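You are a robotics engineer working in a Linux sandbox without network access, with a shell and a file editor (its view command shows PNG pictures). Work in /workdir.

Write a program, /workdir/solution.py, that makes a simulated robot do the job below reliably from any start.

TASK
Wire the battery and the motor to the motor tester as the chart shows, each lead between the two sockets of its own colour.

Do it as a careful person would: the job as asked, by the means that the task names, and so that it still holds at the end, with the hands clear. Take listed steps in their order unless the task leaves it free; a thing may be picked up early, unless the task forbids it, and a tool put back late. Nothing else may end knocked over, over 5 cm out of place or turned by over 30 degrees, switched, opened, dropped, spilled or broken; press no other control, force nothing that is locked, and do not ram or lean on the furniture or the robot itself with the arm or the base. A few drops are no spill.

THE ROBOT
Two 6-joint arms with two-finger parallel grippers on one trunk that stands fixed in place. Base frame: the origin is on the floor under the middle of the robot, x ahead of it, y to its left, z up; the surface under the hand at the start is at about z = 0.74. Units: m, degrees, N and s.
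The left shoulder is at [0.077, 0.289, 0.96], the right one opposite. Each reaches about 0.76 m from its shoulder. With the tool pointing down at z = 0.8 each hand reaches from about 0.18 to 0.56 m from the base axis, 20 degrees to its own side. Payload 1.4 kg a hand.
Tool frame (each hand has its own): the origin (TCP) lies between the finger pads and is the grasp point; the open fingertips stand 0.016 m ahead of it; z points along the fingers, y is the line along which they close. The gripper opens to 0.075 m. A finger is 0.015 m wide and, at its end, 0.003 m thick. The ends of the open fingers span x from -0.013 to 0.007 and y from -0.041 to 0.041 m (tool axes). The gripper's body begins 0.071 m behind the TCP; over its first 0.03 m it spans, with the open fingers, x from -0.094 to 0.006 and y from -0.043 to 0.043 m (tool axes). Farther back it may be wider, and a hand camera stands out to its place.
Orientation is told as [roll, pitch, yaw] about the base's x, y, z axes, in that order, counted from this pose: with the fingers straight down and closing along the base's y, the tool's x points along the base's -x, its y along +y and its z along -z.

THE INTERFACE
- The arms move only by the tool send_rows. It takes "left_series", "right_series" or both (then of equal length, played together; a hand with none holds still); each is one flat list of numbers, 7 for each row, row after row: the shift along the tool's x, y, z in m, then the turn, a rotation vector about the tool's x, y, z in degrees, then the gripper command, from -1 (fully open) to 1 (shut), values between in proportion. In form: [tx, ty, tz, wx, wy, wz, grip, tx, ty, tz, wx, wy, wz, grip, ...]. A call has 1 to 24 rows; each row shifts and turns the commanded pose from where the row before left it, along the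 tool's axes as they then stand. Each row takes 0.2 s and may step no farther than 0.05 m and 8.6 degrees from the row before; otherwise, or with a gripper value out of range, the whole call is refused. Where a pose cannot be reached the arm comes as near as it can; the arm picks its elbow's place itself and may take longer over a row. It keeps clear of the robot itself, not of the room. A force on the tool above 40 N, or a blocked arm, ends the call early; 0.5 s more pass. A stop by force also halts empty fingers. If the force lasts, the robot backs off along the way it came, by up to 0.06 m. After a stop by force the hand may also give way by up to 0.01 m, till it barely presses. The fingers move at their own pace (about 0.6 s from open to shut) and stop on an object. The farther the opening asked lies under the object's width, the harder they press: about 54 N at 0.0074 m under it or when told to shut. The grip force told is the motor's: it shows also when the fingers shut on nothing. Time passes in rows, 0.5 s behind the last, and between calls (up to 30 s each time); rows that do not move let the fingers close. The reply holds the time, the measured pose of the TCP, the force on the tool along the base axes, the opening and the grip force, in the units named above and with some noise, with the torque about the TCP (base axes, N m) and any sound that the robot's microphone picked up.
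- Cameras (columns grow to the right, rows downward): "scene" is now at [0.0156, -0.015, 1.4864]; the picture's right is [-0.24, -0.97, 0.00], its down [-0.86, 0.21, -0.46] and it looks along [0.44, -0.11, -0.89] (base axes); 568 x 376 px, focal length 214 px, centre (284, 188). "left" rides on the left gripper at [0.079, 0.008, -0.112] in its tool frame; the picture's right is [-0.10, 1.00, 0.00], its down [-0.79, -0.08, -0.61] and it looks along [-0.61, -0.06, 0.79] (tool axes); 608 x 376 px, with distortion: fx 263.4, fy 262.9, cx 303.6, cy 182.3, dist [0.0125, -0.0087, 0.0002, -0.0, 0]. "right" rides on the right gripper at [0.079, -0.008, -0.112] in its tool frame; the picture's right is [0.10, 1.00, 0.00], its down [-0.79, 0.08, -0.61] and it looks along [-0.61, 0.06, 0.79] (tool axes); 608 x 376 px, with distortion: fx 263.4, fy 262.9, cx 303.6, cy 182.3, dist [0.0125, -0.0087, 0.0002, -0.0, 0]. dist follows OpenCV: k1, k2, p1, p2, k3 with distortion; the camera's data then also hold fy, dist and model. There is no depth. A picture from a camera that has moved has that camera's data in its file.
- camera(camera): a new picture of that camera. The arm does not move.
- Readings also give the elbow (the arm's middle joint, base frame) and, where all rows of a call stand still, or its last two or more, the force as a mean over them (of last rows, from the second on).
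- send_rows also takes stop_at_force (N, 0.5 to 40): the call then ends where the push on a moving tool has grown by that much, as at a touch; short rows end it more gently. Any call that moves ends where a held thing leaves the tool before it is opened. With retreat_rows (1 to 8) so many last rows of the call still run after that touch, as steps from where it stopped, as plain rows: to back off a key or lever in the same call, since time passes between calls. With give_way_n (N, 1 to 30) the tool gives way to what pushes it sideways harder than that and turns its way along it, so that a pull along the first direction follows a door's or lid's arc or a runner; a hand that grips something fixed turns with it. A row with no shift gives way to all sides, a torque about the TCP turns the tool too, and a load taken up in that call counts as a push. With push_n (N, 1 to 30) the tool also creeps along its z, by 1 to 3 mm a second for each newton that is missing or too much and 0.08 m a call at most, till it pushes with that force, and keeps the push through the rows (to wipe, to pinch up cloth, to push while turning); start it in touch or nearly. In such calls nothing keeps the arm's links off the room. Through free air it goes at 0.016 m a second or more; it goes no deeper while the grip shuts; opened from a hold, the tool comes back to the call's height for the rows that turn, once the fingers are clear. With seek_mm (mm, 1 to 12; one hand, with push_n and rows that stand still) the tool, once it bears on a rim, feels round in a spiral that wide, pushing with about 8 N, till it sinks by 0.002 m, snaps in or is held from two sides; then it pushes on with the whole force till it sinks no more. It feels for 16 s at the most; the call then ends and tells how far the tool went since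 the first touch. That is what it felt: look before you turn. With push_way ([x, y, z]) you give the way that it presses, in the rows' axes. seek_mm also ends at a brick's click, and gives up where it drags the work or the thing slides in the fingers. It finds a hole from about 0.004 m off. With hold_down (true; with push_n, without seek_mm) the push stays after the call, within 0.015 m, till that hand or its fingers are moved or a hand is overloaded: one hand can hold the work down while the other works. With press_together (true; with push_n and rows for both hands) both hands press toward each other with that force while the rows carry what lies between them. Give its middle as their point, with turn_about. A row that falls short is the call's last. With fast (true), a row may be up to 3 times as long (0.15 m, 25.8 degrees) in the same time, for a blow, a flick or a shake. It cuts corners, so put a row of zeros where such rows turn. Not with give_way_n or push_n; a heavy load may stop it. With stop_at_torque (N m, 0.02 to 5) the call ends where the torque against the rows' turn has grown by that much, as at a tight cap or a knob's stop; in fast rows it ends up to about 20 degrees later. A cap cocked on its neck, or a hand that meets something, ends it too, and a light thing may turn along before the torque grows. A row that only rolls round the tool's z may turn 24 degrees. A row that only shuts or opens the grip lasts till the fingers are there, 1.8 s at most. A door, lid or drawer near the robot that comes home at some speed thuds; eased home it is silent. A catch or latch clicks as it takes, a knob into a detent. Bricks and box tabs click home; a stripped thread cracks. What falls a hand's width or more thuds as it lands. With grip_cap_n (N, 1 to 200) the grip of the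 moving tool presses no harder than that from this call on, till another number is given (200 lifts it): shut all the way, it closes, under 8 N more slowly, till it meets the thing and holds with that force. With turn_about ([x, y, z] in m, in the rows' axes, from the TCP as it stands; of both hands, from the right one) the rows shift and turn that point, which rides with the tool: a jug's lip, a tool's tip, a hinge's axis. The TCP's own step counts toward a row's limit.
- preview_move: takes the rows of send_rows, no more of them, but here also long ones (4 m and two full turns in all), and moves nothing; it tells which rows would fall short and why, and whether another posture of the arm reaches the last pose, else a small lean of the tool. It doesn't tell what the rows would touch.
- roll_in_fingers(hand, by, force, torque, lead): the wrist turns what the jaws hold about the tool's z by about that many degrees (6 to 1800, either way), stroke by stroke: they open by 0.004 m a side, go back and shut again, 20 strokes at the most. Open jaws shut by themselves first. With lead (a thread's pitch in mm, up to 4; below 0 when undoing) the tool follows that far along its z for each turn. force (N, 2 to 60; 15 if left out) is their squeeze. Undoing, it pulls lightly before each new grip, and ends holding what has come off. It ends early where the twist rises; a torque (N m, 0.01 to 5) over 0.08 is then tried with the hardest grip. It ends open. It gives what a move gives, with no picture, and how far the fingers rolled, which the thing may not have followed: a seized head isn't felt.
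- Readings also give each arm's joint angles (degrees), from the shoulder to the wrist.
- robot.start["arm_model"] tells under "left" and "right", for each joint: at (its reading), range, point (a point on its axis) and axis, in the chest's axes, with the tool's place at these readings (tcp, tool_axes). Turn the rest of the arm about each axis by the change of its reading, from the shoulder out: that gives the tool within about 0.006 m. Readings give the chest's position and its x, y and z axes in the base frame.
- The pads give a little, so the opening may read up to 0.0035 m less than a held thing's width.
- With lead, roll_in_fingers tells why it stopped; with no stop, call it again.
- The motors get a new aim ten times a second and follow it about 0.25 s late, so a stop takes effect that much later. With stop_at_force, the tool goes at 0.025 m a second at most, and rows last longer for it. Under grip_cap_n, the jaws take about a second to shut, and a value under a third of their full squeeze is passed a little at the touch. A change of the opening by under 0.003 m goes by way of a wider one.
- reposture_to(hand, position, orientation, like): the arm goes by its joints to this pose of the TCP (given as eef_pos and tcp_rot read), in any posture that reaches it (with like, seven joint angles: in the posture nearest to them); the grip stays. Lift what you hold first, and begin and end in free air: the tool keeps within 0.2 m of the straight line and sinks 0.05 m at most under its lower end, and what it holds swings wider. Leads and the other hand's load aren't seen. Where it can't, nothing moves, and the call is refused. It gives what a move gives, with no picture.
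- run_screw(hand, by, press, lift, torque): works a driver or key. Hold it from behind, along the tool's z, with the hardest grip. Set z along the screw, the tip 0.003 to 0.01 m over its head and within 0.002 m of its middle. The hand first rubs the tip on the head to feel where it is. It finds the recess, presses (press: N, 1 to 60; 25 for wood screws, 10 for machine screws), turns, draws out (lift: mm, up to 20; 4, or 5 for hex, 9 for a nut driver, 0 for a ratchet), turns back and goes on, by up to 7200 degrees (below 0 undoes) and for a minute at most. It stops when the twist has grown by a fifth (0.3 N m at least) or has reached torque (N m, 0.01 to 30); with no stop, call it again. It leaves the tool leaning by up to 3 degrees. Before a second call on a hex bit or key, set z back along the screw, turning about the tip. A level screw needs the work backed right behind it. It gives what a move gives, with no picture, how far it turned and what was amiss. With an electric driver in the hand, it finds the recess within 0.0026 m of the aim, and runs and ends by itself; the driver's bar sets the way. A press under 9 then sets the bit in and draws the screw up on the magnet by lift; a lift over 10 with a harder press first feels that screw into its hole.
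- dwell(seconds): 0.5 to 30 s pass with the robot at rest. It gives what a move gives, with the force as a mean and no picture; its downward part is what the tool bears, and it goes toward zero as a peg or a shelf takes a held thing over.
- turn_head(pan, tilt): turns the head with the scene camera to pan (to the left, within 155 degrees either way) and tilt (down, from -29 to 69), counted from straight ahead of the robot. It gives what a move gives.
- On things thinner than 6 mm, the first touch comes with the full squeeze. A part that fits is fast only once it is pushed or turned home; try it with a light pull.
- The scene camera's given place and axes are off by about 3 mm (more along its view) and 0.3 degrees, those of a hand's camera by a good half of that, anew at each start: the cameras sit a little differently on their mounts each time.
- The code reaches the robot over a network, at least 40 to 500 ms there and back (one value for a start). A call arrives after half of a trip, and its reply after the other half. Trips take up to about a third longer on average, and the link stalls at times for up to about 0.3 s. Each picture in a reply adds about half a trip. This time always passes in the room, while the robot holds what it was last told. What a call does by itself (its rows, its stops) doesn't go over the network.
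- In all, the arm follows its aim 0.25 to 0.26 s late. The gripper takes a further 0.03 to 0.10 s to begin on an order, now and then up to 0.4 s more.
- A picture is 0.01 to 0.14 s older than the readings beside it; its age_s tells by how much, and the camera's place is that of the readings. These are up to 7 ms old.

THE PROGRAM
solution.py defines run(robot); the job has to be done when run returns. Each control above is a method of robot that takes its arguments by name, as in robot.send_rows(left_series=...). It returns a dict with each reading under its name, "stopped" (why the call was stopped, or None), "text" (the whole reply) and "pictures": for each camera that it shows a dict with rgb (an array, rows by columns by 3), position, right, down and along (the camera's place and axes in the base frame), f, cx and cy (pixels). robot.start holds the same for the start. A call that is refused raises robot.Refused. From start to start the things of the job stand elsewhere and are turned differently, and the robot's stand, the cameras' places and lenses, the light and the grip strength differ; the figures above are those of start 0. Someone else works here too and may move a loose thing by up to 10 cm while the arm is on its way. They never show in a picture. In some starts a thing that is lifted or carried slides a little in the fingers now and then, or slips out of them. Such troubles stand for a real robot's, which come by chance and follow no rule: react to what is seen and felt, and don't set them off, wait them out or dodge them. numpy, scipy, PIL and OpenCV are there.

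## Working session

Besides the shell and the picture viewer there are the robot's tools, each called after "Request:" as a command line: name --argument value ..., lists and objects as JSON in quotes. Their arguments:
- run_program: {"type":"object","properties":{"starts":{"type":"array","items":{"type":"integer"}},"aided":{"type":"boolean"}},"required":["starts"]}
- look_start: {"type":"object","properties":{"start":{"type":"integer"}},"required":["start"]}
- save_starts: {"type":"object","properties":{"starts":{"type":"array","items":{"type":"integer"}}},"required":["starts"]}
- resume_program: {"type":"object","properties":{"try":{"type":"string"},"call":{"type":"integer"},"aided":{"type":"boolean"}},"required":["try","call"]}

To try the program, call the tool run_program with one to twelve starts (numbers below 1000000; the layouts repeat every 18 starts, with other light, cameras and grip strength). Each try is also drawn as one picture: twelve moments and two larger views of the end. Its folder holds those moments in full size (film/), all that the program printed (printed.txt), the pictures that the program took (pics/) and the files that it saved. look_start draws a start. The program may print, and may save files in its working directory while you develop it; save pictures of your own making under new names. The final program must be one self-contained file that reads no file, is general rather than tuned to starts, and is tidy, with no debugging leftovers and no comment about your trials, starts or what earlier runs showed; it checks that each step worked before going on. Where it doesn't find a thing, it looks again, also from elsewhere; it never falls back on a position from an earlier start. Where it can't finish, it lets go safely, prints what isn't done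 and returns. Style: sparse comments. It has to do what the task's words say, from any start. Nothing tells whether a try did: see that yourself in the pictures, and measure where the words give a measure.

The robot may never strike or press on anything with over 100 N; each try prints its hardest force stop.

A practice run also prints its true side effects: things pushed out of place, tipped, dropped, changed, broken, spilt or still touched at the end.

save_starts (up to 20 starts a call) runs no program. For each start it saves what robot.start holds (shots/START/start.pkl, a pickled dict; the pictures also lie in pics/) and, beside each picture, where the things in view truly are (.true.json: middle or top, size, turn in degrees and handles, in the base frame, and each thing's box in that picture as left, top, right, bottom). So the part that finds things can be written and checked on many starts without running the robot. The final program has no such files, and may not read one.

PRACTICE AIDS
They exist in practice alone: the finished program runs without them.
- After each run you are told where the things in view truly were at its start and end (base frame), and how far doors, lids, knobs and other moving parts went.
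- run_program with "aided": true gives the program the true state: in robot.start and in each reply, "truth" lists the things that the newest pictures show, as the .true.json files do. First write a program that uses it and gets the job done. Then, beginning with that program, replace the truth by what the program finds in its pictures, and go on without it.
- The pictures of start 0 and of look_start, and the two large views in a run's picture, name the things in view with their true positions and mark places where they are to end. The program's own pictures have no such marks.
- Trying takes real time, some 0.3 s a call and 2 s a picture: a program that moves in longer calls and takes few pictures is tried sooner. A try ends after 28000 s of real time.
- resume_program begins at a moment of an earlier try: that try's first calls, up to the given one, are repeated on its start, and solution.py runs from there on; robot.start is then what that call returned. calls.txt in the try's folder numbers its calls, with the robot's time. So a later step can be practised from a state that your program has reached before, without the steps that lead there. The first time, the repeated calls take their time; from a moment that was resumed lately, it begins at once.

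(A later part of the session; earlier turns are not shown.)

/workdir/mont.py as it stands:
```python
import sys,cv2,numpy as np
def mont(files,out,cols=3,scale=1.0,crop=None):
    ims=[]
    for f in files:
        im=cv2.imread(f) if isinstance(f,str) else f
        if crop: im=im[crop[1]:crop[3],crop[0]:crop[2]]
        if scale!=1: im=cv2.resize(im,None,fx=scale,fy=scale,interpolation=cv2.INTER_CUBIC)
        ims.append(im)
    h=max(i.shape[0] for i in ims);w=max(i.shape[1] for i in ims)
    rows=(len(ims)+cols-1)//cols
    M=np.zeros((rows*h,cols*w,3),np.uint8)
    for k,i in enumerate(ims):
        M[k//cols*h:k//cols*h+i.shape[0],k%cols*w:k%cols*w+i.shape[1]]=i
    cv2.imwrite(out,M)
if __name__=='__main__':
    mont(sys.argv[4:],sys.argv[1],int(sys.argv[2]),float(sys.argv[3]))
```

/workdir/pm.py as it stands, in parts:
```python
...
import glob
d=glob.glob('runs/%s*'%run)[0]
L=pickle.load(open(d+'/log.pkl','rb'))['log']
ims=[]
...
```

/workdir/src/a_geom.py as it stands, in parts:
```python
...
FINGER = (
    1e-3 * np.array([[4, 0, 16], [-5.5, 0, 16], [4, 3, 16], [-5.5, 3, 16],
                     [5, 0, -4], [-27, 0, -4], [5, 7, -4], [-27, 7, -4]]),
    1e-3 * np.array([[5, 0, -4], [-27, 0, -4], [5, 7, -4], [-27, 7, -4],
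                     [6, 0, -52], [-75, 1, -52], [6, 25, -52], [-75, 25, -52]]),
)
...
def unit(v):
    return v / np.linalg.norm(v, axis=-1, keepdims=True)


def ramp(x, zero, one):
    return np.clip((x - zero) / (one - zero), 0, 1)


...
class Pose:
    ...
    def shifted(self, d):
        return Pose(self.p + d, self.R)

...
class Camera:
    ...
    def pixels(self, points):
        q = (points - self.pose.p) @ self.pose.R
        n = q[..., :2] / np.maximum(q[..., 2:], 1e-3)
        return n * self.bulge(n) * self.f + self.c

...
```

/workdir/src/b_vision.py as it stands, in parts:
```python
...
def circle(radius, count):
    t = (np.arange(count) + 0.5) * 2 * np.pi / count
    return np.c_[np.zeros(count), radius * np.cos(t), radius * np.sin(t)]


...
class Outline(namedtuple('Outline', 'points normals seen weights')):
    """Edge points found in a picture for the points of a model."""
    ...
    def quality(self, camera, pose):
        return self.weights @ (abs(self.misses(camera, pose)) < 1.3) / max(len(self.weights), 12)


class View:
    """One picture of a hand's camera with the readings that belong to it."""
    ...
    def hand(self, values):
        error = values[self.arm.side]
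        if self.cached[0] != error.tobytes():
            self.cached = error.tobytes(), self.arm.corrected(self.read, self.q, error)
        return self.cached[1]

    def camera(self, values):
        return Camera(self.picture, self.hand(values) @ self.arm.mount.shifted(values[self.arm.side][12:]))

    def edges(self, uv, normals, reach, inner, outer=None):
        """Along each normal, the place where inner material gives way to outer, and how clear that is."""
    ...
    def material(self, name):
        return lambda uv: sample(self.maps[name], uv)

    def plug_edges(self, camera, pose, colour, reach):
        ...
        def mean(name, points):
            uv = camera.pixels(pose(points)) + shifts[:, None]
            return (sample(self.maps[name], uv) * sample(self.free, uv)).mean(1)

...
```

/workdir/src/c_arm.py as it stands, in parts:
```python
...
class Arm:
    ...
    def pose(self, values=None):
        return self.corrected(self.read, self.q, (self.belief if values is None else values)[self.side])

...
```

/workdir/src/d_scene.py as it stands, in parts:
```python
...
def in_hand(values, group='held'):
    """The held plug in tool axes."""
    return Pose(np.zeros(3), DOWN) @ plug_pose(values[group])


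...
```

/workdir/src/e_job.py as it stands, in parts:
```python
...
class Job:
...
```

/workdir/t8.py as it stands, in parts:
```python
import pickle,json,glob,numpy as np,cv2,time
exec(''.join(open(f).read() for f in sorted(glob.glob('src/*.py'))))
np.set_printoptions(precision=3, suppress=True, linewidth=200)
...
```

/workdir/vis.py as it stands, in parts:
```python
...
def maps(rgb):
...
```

View /workdir/v/m.png

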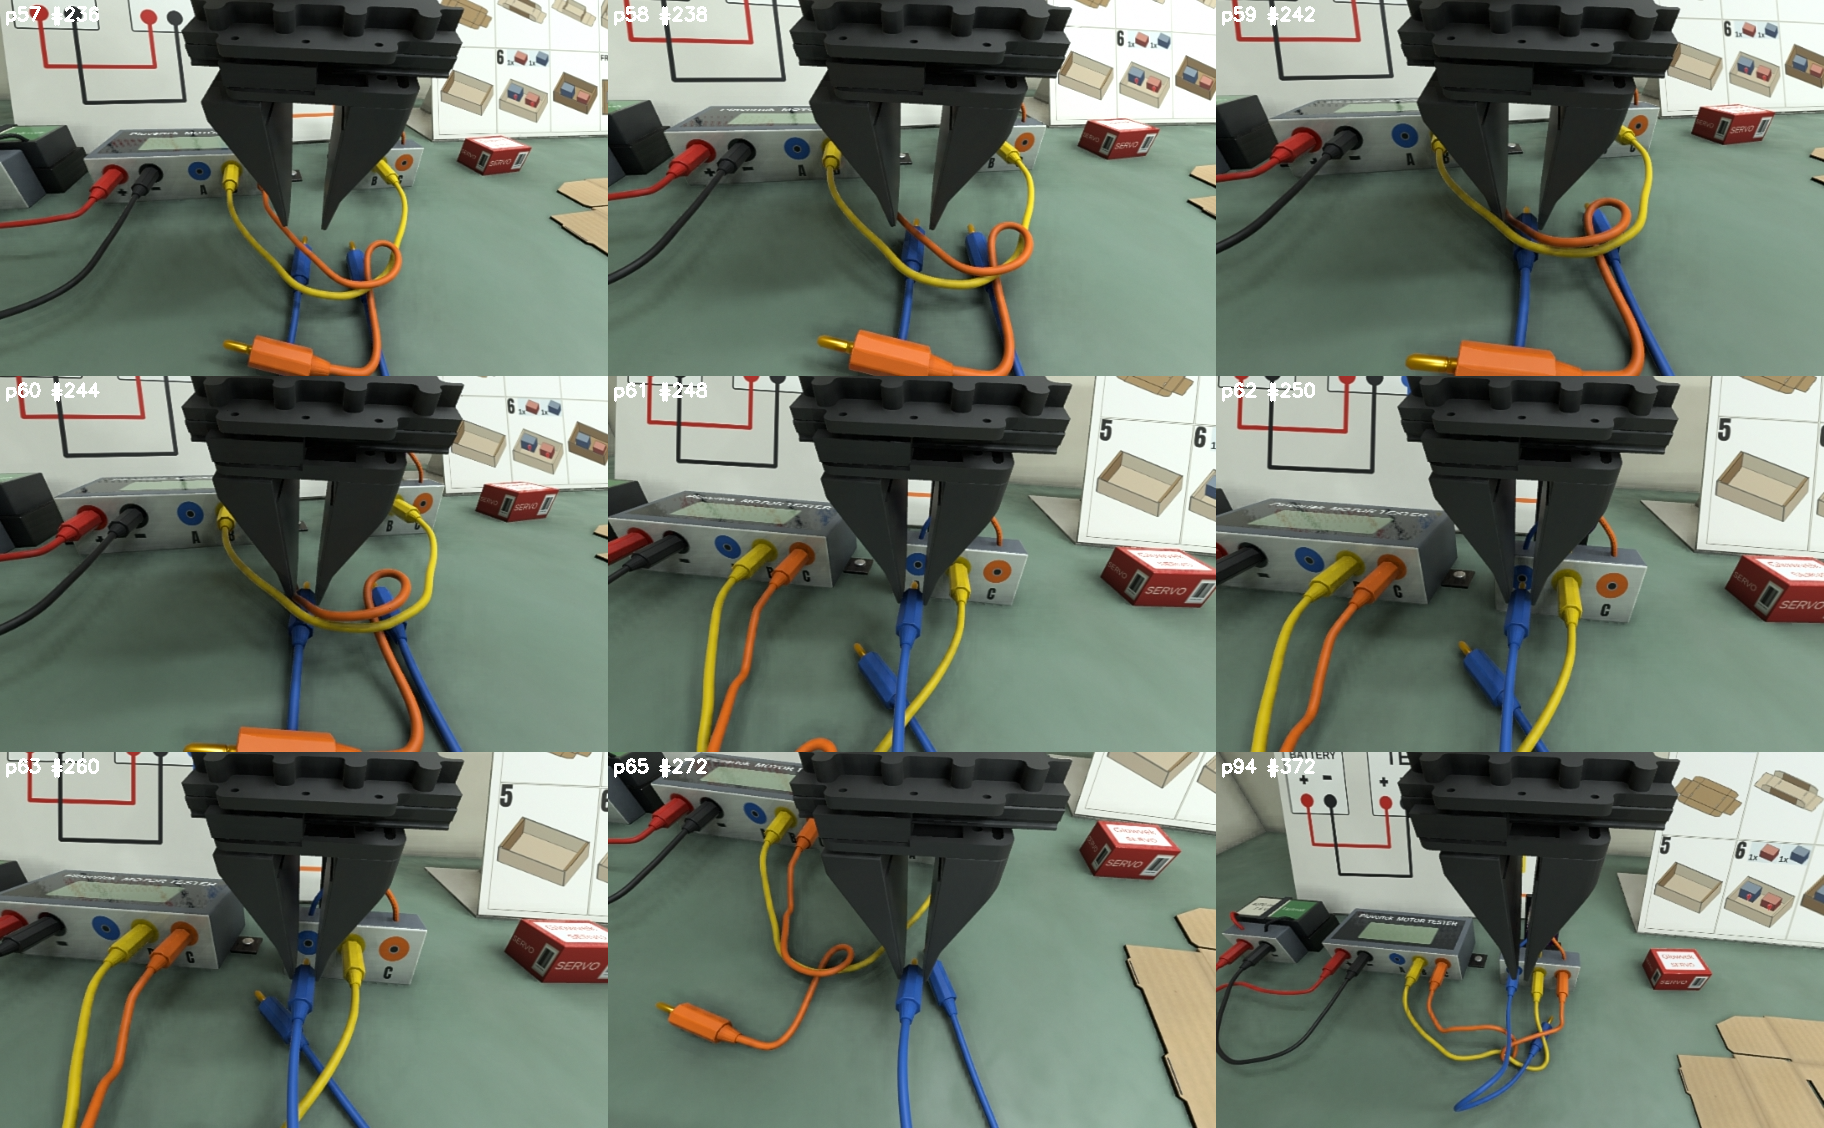

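```bash
cd /workdir && cat > rp.py <<'EOF'
import sys,pickle,glob,types,cv2,numpy as np
from mont import mont
S=types.ModuleType('S');exec(''.join(open(f).read() for f in sorted(glob.glob('src/*.py'))),S.__dict__)
np.set_printoptions(precision=4,suppress=True,linewidth=200)
class Run:
    def __init__(s,name):
        s.dir=glob.glob('runs/%s*'%name)[0]
        s.D=pickle.load(open(s.dir+'/log.pkl','rb'));s.L=s.D['log']
        s.robot=types.SimpleNamespace(start=s.D['start']);s.job=S.Job(s.robot)
    def state(s,i):
        e=s.L[i];b=s.job.belief;b.mean,b.cov,b.index=e['mean'].copy(),e['cov'].copy(),dict(e['index']);s.job.scene.filled=set(e['filled'])
        return b
    def view(s,i,after=False):
        e=s.L[i];s.state(i+1 if after else i)
        arm=s.job.arms[e['side']=='right'];arm.q,arm.width,arm.balance=e['q'],e['width'],e['balance']
        pic=dict(e['pic']);pic['rgb']=cv2.imdecode(pic['rgb'],1)
        v=S.View(arm,pic);arm.read=v.read
        return v
    def truth(s,i,colour=''):
        return [(t['name'],np.round(np.array(t['centre'])*1e3,1),t['yaw']+90,t['tilt']) for t in s.L[i]['truth'] or [] if 'plug' in t['name'] and colour in t['name']]
class Canvas:
    def __init__(s,view,box=None,k=1):
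        im=view.picture['rgb'][...,::-1] if hasattr(view,'picture') else view
        s.box=box or (0,0,im.shape[1],im.shape[0]);s.k=k
        x0,y0,x1,y1=s.box
        s.im=cv2.resize(im[y0:y1,x0:x1],None,fx=k,fy=k,interpolation=cv2.INTER_CUBIC)
    def xy(s,uv): return tuple(int(round(c*16)) for c in (np.asarray(uv)-s.box[:2]+0.5)*s.k-0.5)
    def dots(s,uv,c=(255,255,255),r=1.5):
        for p in np.atleast_2d(uv):
            if abs(p).max()<3000:cv2.circle(s.im,s.xy(p),int(r*16),c,-1,cv2.LINE_AA,4)
    def line(s,uv,c=(255,255,255)):
        for a,b in zip(uv,uv[1:]):
            if max(abs(a).max(),abs(b).max())<3000:cv2.line(s.im,s.xy(a),s.xy(b),c,1,cv2.LINE_AA,4)
    def outline(s,o,cam,pose):
        s.dots(cam.pixels(pose(o.points)),(255,255,255))
        for p,w in zip(o.seen,o.weights): s.dots(p,(0,255,0) if w>0.5 else (255,0,255),1.2)
    def done(s,text=''):
        im=s.im[::-1,::-1].copy();cv2.putText(im,text,(5,20),0,0.6,(255,255,255),2);return im
EOF
cat > t9.py <<'EOF'
from rp import *
R=Run('011');ims=[]
for i,c in ((39,'orange'),(40,'orange'),(41,'orange'),(42,'orange'),(54,'yellow'),(55,'yellow'),(56,'yellow'),(35,'orange'),(10,'red'),(22,'black')):
    v=R.view(i,True);b=R.job.belief;cam=v.camera(b);pose=v.hand(b)@S.in_hand(b)
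    u=cam.pixels(pose.p).astype(int)
    C=Canvas(v,(u[0]-35,u[1]-55,u[0]+35,u[1]+45),5);o=v.plug_edges(cam,pose,c,3);C.outline(o,cam,pose)
    ims.append(C.done('p%d q%.2f'%(i,o.quality(cam,pose))))
mont(ims,'v/m.png',5)
EOF
python t9.py
```

```text
(no output)
```

View /workdir/v/m.png

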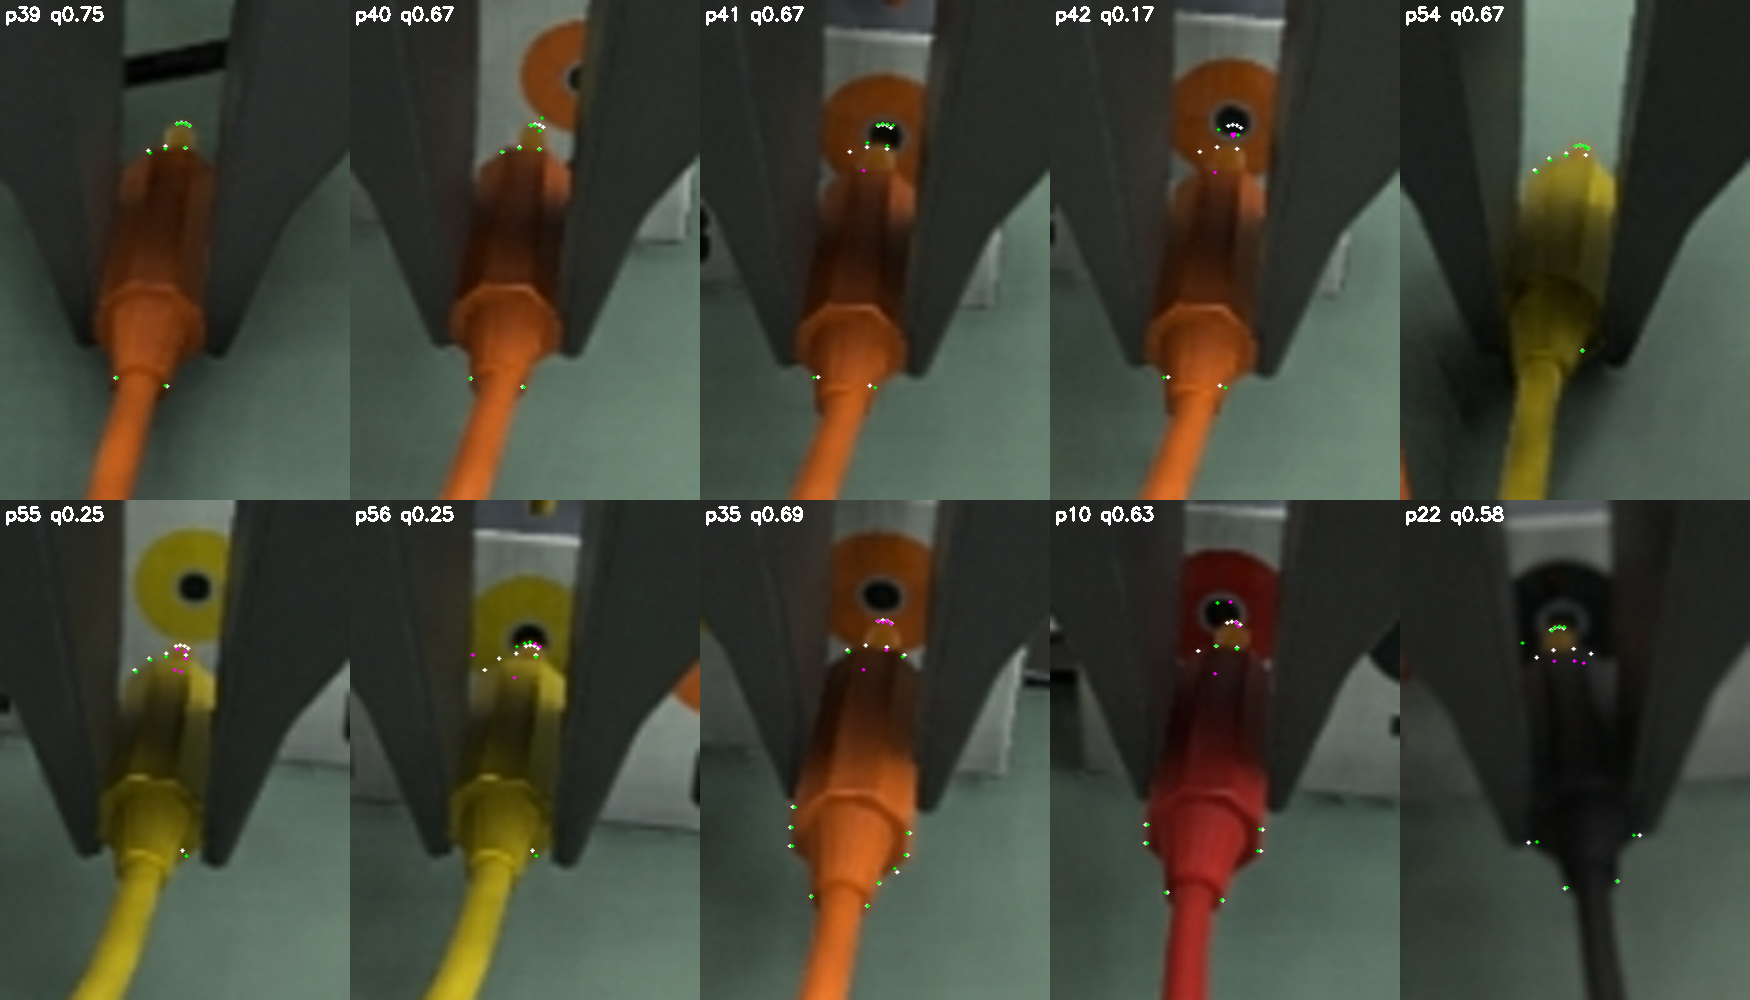

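```bash
cd /workdir && cat > exp3.py <<'EOF'
import numpy as np
from scipy.spatial.transform import Rotation
DOWN=np.diag([-1.,1,-1])
def run(robot):
    s=robot.start
    print(s['text'])
    R=Rotation.from_euler('xyz',s['right_tcp_rot'],degrees=True).as_matrix()@DOWN
    robot.camera(camera='right')
    d=R.T@np.array([-0.0145,0.004,0.012])
    r=robot.send_rows(right_series=[*(d/4),0,0,0,1]*4)
    print(r['text'])
    robot.camera(camera='right')
    d=R.T@np.array([0,0,0.035])
    r=robot.send_rows(right_series=[*(d/3),0,0,0,1]*3)
    print(r['text'])
    robot.camera(camera='right')
EOF
cp exp3.py solution.py
```

```text
(no output)
```

Request:
resume_program --try "011_start0" --call 243 --aided true

```text
start 0: the program ran to its end; ended at 480 s after 5 calls; force stops 1, the hardest at 204 N; side effects: rig blue plug is still touched; picture: runs/012_start0/film.png
truly, at the start (base frame, m): black lead middle [0.349, 0.218, 0.743]; black plug middle [0.438, 0.244, 0.746], turned -89.0 degrees; black plug middle [0.439, 0.196, 0.746], turned -89.0 degrees; orange lead middle [0.321, 0.086, 0.743]; orange plug middle [0.412, 0.064, 0.746], turned -118.0 degrees; orange plug middle [0.389, 0.022, 0.746], turned -118.0 degrees; red lead middle [0.356, -0.057, 0.743]; red plug middle [0.444, -0.027, 0.746], turned -86.0 degrees; red plug middle [0.447, -0.074, 0.746], turned -86.0 degrees; blue lead middle [0.301, -0.125, 0.743]; blue plug middle [0.393, -0.114, 0.746], turned -98.0 degrees; blue plug middle [0.386, -0.162, 0.746], turned -98.0 degrees; yellow lead middle [0.295, -0.308, 0.743]; yellow plug middle [0.36, -0.242, 0.746], turned -59.0 degrees; yellow plug middle [0.385, -0.284, 0.746], turned -59.0 degrees; brown card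 tray left inner wall middle [0.363, -0.386, 0.741], turned to 0.0 degrees (shut 90.0, open 0.0)
truly, at the end (base frame, m): black lead middle [0.397, 0.048, 0.766]; black plug middle [0.481, 0.12, 0.77], turned -89.0 degrees; black plug middle [0.481, -0.006, 0.77], turned -90.0 degrees; orange lead middle [0.368, -0.129, 0.753]; orange plug middle [0.478, -0.102, 0.77], turned -90.0 degrees; orange plug middle [0.311, -0.087, 0.749], turned -38.0 degrees; red lead middle [0.425, 0.105, 0.761]; red plug middle [0.48, 0.15, 0.77], turned -89.0 degrees; red plug middle [0.48, 0.022, 0.77], turned -90.0 degrees; blue lead middle [0.311, -0.103, 0.761]; blue plug middle [0.398, -0.078, 0.789], turned -105.0 degrees; blue plug middle [0.394, -0.167, 0.747], turned -114.0 degrees; yellow lead middle [0.396, -0.145, 0.76]; yellow plug middle [0.481, -0.074, 0.77], turned -88.0 degrees; yellow plug middle [0.478, -0.215, 0.77], turned -90.0 degrees; wiring chart middle [0.703, -0.032, 0.873], turned -85.0 degrees
truly, parts that move: brown card tray left inner wall turns from 90 (shut) to 0 (open) degrees: 0 at the start, 0 to 0 on the way, 0 at the end
.04, 0.01]
left_grip_width: 0.0037
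left_gripper_force: 0.1
left_joint angles: [-8.8, -12.0, 0.0, 118.9, 61.0, 87.4, -7.8]
left_elbow: [0.025, 0.2962, 1.216]
right_eef_pos: [0.3888, -0.1062, 0.7676]
right_tcp_rot: [4.9, -24.7, -18.4]
right_force: [1.1, -0.3, 1.3]
right_mean force: [1.92, -0.05, 0.86]
right_moment: [0.01, -0.06, 0.01]
right_grip_width: 0.011
right_gripper_force: 53.1
right_joint angles: [32.6, 30.1, 0.0, 119.9, 10.0, 105.6, 47.1]
right_elbow: [0.1853, -0.219, 1.1901]
right joints allow a turn about the tool's z of: [70.0, -170.0]
chest position: [-0.0002, -0.0001, 0.96]
chest axes: [[1.0, 0.0, 0.0], [0.0, 1.0, 0.0], [0.0, 0.0, 1.0]]
head pan, tilt: [-13.7, 62.8]
time_s: 476.9
left_eef_pos: [0.2824, 0.3326, 0.9601]
left_tcp_rot: [-0.9, -12.4, 0.8]
left_force: [0.4, 0.1, -0.8]
left_moment: [-0.01, 0.02, -0.02]
left_grip_width: 0.0037
left_gripper_force: 0.0
left_joint angles: [-8.8, -12.0, 0.0, 118.9, 61.0, 87.4, -7.8]
left_elbow: [0.025, 0.2962, 1.216]
right_eef_pos: [0.4039, -0.0618, 0.7804]
right_tcp_rot: [17.8, -23.2, -22.9]
right_force: [1.5, 1.3, -0.6]
right_moment: [0.03, -0.04, -0.02]
right_grip_width: 0.0109
right_gripper_force: 54.3
right_joint angles: [33.4, 30.1, 0.0, 119.1, 3.0, 98.2, 50.6]
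right_elbow: [0.1856, -0.2155, 1.1851]
right joints allow a turn about the tool's z of: [60.0, -170.0]
chest position: [-0.0002, -0.0001, 0.96]
chest axes: [[1.0, 0.0, 0.0], [0.0, 1.0, 0.0], [0.0, 0.0, 1.0]]
head pan, tilt: [-13.7, 62.8]
stops so far: 1, the hardest at 204 N
stopped in row 2 (right hand): the force on the tool passed its limit at 204 N (the readings are from after the stop); the commanded pose is now the measured one
time_s: 479.3
left_eef_pos: [0.2824, 0.3327, 0.9601]
left_tcp_rot: [-0.9, -12.4, 0.8]
left_force: [-0.2, 0.8, -0.2]
left_moment: [-0.02, 0.01, -0.03]
left_grip_width: 0.0037
left_gripper_force: 0.2
left_joint angles: [-8.8, -12.0, 0.0, 118.9, 61.0, 87.4, -7.8]
left_elbow: [0.025, 0.2962, 1.216]
right_eef_pos: [0.3989, -0.0712, 0.8118]
right_tcp_rot: [16.6, -22.9, -22.5]
right_force: [0.2, 1.1, -2.8]
right_moment: [0.0, -0.06, 0.04]
right_grip_width: 0.0109
right_gripper_force: 54.2
right_joint angles: [32.7, 24.2, 0.0, 118.7, 10.2, 98.2, 49.9]
right_elbow: [0.1711, -0.2316, 1.2011]
right joints allow a turn about the tool's z of: [60.0, -170.0]
chest position: [-0.0002, -0.0001, 0.96]
chest axes: [[1.0, 0.0, 0.0], [0.0, 1.0, 0.0], [0.0, 0.0, 1.0]]
head pan, tilt: [-13.7, 62.8]
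stops so far: 1, the hardest at 204 N
```

```bash
cd /workdir && ls runs/012_start0/pics runs/012_start0/film; cat runs/012_start0/calls.txt | tail -7; python - <<'EOF'
import cv2,glob
from mont import mont
fs=sorted(glob.glob('runs/012_start0/pics/*right.png'))[-3:]
print(fs)
ims=[cv2.imread(f)[::-1,::-1][150:330,200:440].copy() for f in fs]
mont(ims,'v/m.png',3,2.6)
EOF
```

```text
runs/012_start0/film:
00_0s.png
01_26s.png
02_49s.png
03_75s.png
04_99s.png
05_127s.png
06_162s.png
07_205s.png
08_259s.png
09_323s.png
10_398s.png
11_480s.png

runs/012_start0/pics:
288_right.json
288_right.png
290_right.json
290_right.png
292_right.json
292_right.png
242 473.0 s camera
243 474.7 s send_rows
244 475.4 s camera
245 476.9 s send_rows
246 477.5 s camera
247 479.3 s send_rows
248 479.9 s camera
['runs/012_start0/pics/288_right.png', 'runs/012_start0/pics/290_right.png', 'runs/012_start0/pics/292_right.png']
```

View /workdir/v/m.png

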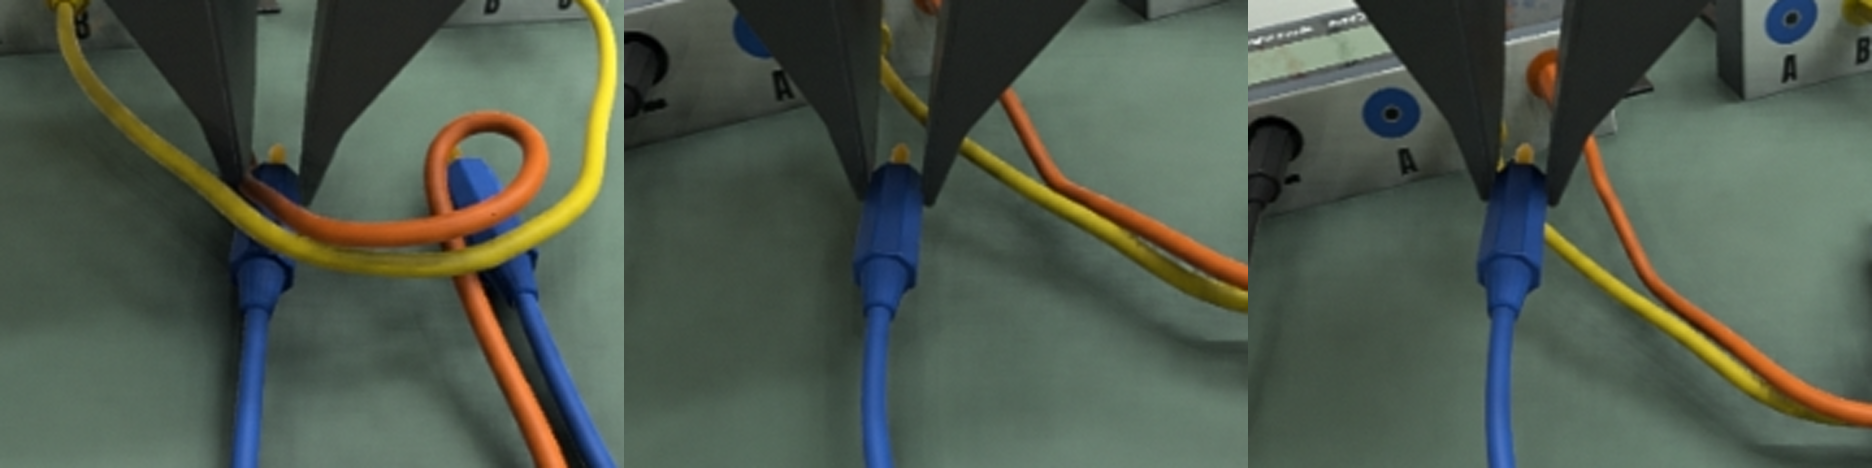

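```bash
cd /workdir && cat > t10.py <<'EOF'
from rp import *
ims=[]
for st in (0,1,2,3,4,5):
  s=pickle.load(open('shots/%d/start.pkl'%st,'rb'))
  job=S.Job(types.SimpleNamespace(start=s))
  for arm in job.arms:
    pic=s['pictures'][arm.side];cam=S.Camera(pic,arm.mount)
    for sg in (1,-1):
        pts=(S.FINGER[0]+[0,arm.width/2,0])*[1,sg,1]
        u=cam.pixels(np.array([0.004,sg*0.039,0.016])).astype(int)
        C=Canvas(pic['rgb'][...,::-1].copy(),(u[0]-18,u[1]-10,u[0]+18,u[1]+36),7)
        uv=cam.pixels(pts)
        C.dots(uv,(0,255,255),2)
        ims.append(C.done('%d %s'%(st,arm.side[0])))
mont(ims,'v/m.png',8,0.9)
EOF
python t10.py
```

```text
(no output)
```

View /workdir/v/m.png

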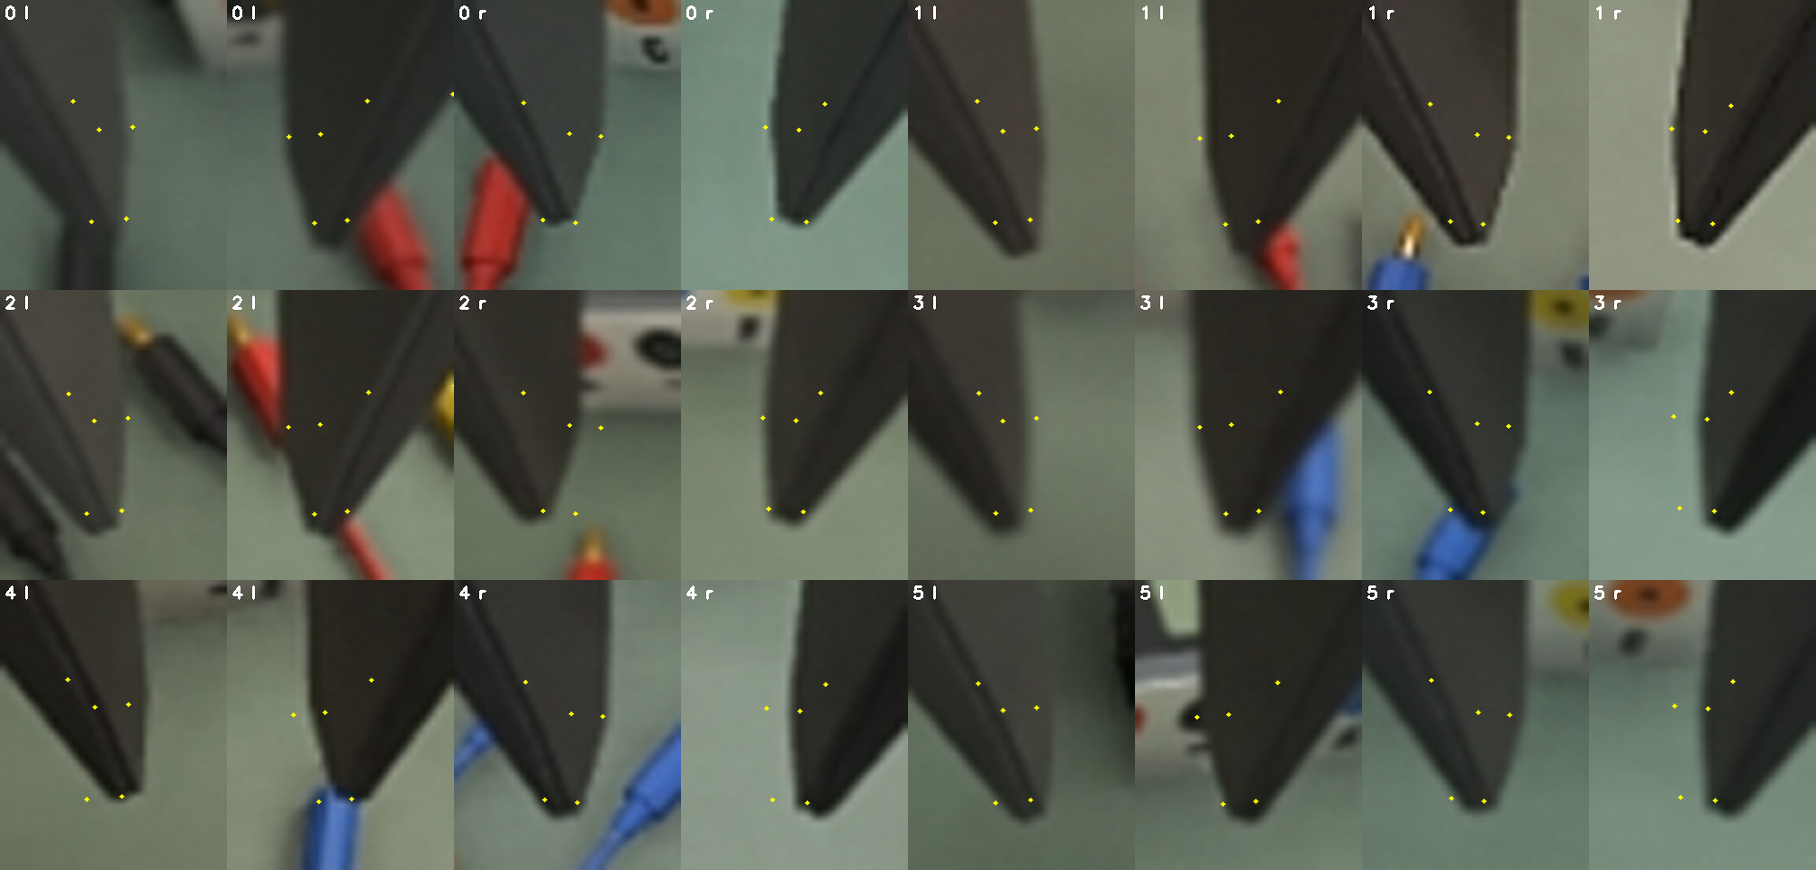

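```bash
cd /workdir && grep -h "as much as" runs/0*/printed.txt | cut -c1-400 | sed 's/[0-9]\+/N/g' | sort | uniq -c | sort -rn | head -8; grep -h -i "blocked" runs/0*/printed.txt | cut -c1-400 | head -3
cat > t11.py <<'EOF'
from rp import *
from scipy.optimize import least_squares
def model(m):
    x0,x1,x2,x3,t0,t1,z=m
    return 1e-3*np.array([[x3,t1,-4],[x1,t0,z],[x1,0,z],[x0,0,z],[x2,0,-4]])
def pts(m,w):
    c=model(m);out=[];tang=[]
    for k,(a,b,ts) in enumerate(((c[0],c[1],np.linspace(0.1,0.9,7)),(c[1],c[2],(0.35,0.65)),(c[2],c[3],(0.2,0.4,0.6,0.8)),(c[3],c[4],np.linspace(0.1,0.9,6)))):
        for t in ts: out.append(a+(b-a)*t);tang.append(b-a)
    out=np.array(out)+[0,w/2,0];tang=np.array(tang)
    return np.vstack([out,out*[1,-1,1]]),np.vstack([tang,-tang*[1,-1,1]])
V=[]
for st in range(18):
  s=pickle.load(open('shots/%d/start.pkl'%st,'rb'))
  job=S.Job(types.SimpleNamespace(start=s))
  for arm in job.arms:
    v=S.View(arm,s['pictures'][arm.side])
    sm=cv2.GaussianBlur(v.image,(0,0),0.6);r,g,b=cv2.split(sm)
    top=sm.max(2);sat=(top-sm.min(2))/(top+8);green=(g-(r+b)/2)/(g+8)
    v.maps['mat']=(S.ramp(green,0.06,0.1)*S.ramp(sat,0.3,0.22)).astype(np.float32)
    v.maps['finger']=(S.ramp(green,0.1,0.05)*S.ramp(sat,0.35,0.22)).astype(np.float32)
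    V.append(v)
m=np.array([-5.5,5.5,-27,5.5,3,8,16.]);sh=np.zeros((36,3))
def cam(v,d): return S.Camera(v.picture,v.arm.mount.shifted(d*1e-3))
for reach in (8,5,3,2,2):
    O=[]
    for v,d in zip(V,sh):
        P,T=pts(m,v.width);c=cam(v,d);uv=c.pixels(P);t=S.unit(c.pixels(P+0.01*T)-uv);n=t[:,::-1]*[1,-1]
        if n[7,1]>0:n=-n
        seen,w=v.edges(uv,n,reach,v.material('finger'),v.material('mat'));O.append((n,seen,w))
    def res(x):
        mm,ss=x[:7],x[7:].reshape(-1,3)
        return np.concatenate([w*((cam(v,d).pixels(pts(mm,v.width)[0])-seen)*n).sum(1)/0.5 for v,d,(n,seen,w) in zip(V,ss,O)]+[ss.ravel()/4,[(mm[6]-16)/0.05,(mm[3]-mm[1])/0.3],ss.mean(0)/0.05])
    r=least_squares(res,np.r_[m,sh.ravel()],loss='soft_l1',max_nfev=8);m,sh=r.x[:7],r.x[7:].reshape(-1,3)
    print(m,np.sqrt(np.mean(r.fun[:36*38]**2))*0.5,np.mean([o[2].mean() for o in O]),min(o[2].mean() for o in O))
print(np.round(sh.T,1));print(sh.std(0));print(np.round(r.fun[:36*38].reshape(72,19).mean(0)*0.5,2))
print(np.round([o[2].mean() for o in O],2))
ims=[]
for v,d,(n,seen,w) in list(zip(V,sh,O))[:8]:
    c=cam(v,d);P=pts(m,v.width)[0]
    for sg in (1,-1):
        u=c.pixels(np.array([0.004,sg*0.039,0.016])).astype(int)
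        C=Canvas(v,(u[0]-20,u[1]-6,u[0]+20,u[1]+55),6);C.outline(S.Outline(P,n,seen,w),c,lambda p:p);ims.append(C.done())
mont(ims,'v/m.png',8,0.9)
EOF
python t11.py
```

```text
      1 stopped in row N (right hand): the force on the tool changed by as much as was asked; the commanded pose now lies on the row's line, as far along as the tool got
      1 right cmd [ N.N  -N.N   N.N] [  N. -N.   N.] got [N.N, -N.N, N.N] [N.N, -N.N, N.N] F [N.N, N.N, N.N] w N.N N.N stopped in row N (right hand): the force on the tool changed by as much as was asked; the commanded pose now lies on the row's line, as far along as the tool got t N.N []
      1 # stop cmd [  N.   N. -N.] got [ -N.N   N.N -N.N] [N.N, -N.N, N.N] [N.N, N.N, N.N] stopped in row N (right hand): the force on the tool changed by as much as was asked; the commanded pose now lies on the row's line, as far along as the tool got N.N
      1    send right N {'stop_at_force': N} -> [ N.N -N.N  N.N] F [N.N N.  N.N] w N.N N.N ["stopped in row N (right hand): the force on the tool changed by as much as was asked; the commanded pose now lies on the row's line, as far along as the tool got"]
      1    send right N {'stop_at_force': N} -> [ N.N -N.N  N.N] F [-N.N -N.N  N.N] w N.N N.N ["stopped in row N (right hand): the force on the tool changed by as much as was asked; the commanded pose now lies on the row's line, as far along as the tool got"]
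      1    send right N {'stop_at_force': N} -> [ N.N -N.N  N.N] F [-N.  -N.N  N. ] w N.N N.N ["stopped in row N (right hand): the force on the tool changed by as much as was asked; the commanded pose now lies on the row's line, as far along as the tool got"]
      1    send right N {'stop_at_force': N} -> [ N.N -N.N   N.N] F [N.N N.N N.N] w N.N N.N ["stopped in row N (right hand): the force on the tool changed by as much as was asked; the commanded pose now lies on the row's line, as far along as the tool got"]
   send right 3 {} -> [ 0.4562 -0.0497  0.7853] F [-2.1  1.2 -8.9] w 0.0107 54.6 ['stops so far: 1', 'stopped in row 3 (right hand): the arm was blocked; the commanded pose is now the measured one']
[ -4.5755   5.2643 -25.0569   5.1122   2.9689   6.8051  15.9505] 1.6067957004052331 0.75781715 0.078947365
[ -5.4162   5.6276 -21.7068   6.4835   2.8285   5.6602  15.7862] 0.8874704625508627 0.7485027 0.05425399
[ -5.625    5.6289 -22.1092   6.0889   2.767    5.9394  15.984 ] 0.5680497265405299 0.7396267 0.05263158
[ -5.7834   5.5752 -22.2744   5.9645   2.7368   5.9637  15.988 ] 0.3266356273158154 0.7251723 0.01989911
[ -5.816    5.5373 -22.3657   5.9989   2.7305   5.9023  15.9923] 0.320695784906022 0.7243913 0.04820555
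[[-0.8  0.6 -0.9  0.   0.3 -1.7 -0.2 -0.3  1.3 -1.3  0.8 -0.4 -0.   2.1 -2.3 -1.3  4.5 -2.6 -0.2  2.7 -0.9  1.9 -0.9  0.4  0.9  0.2 -1.4  0.1  1.8  0.7  1.5 -1.2 -1.   1.  -3.7  0.1]
 [-0.5  0.3  0.5  0.3 -0.4 -0.7 -0.6  2.1  1.7  1.3  1.1  1.9 -0.4 -1.  -2.2  2.5 -1.3  1.2  0.1  0.2 -0.2 -1.8  0.1  1.4 -1.4 -0.   1.5 -0.3  1.3  2.8  0.2  0.6  1.7  1.4  0.8  0.9]
 [-0.3  1.2 -1.7 -1.5 -1.7  3.7  0.3  0.4  0.1  2.4 -2.1  1.6  0.2 -4.1  0.7  0.2 -6.4  4.  -0.3 -2.1  0.2 -1.8 -1.1  5.3  1.3  0.1  0.8 -0.6 -3.1 -0.1  3.  -1.2  1.7 -3.1  3.8  0.7]]
[1.5435 1.1836 2.3427]
[-0.03 -0.   -0.02 -0.01  0.03 -0.02 -0.02 -0.16  0.17  0.16  0.04  0.   -0.07 -0.    0.01 -0.03 -0.06 -0.03  0.09]
[0.74 0.69 0.85 0.92 0.72 0.71 0.6  0.6  0.67 0.84 0.74 0.78 0.66 0.05 0.82 0.86 0.58 0.8  0.85 0.79 0.71 0.78 0.79 0.29 0.84 0.89 0.94 0.9  0.67 0.8  0.8  0.87 0.56 0.5  0.78 0.65]
```

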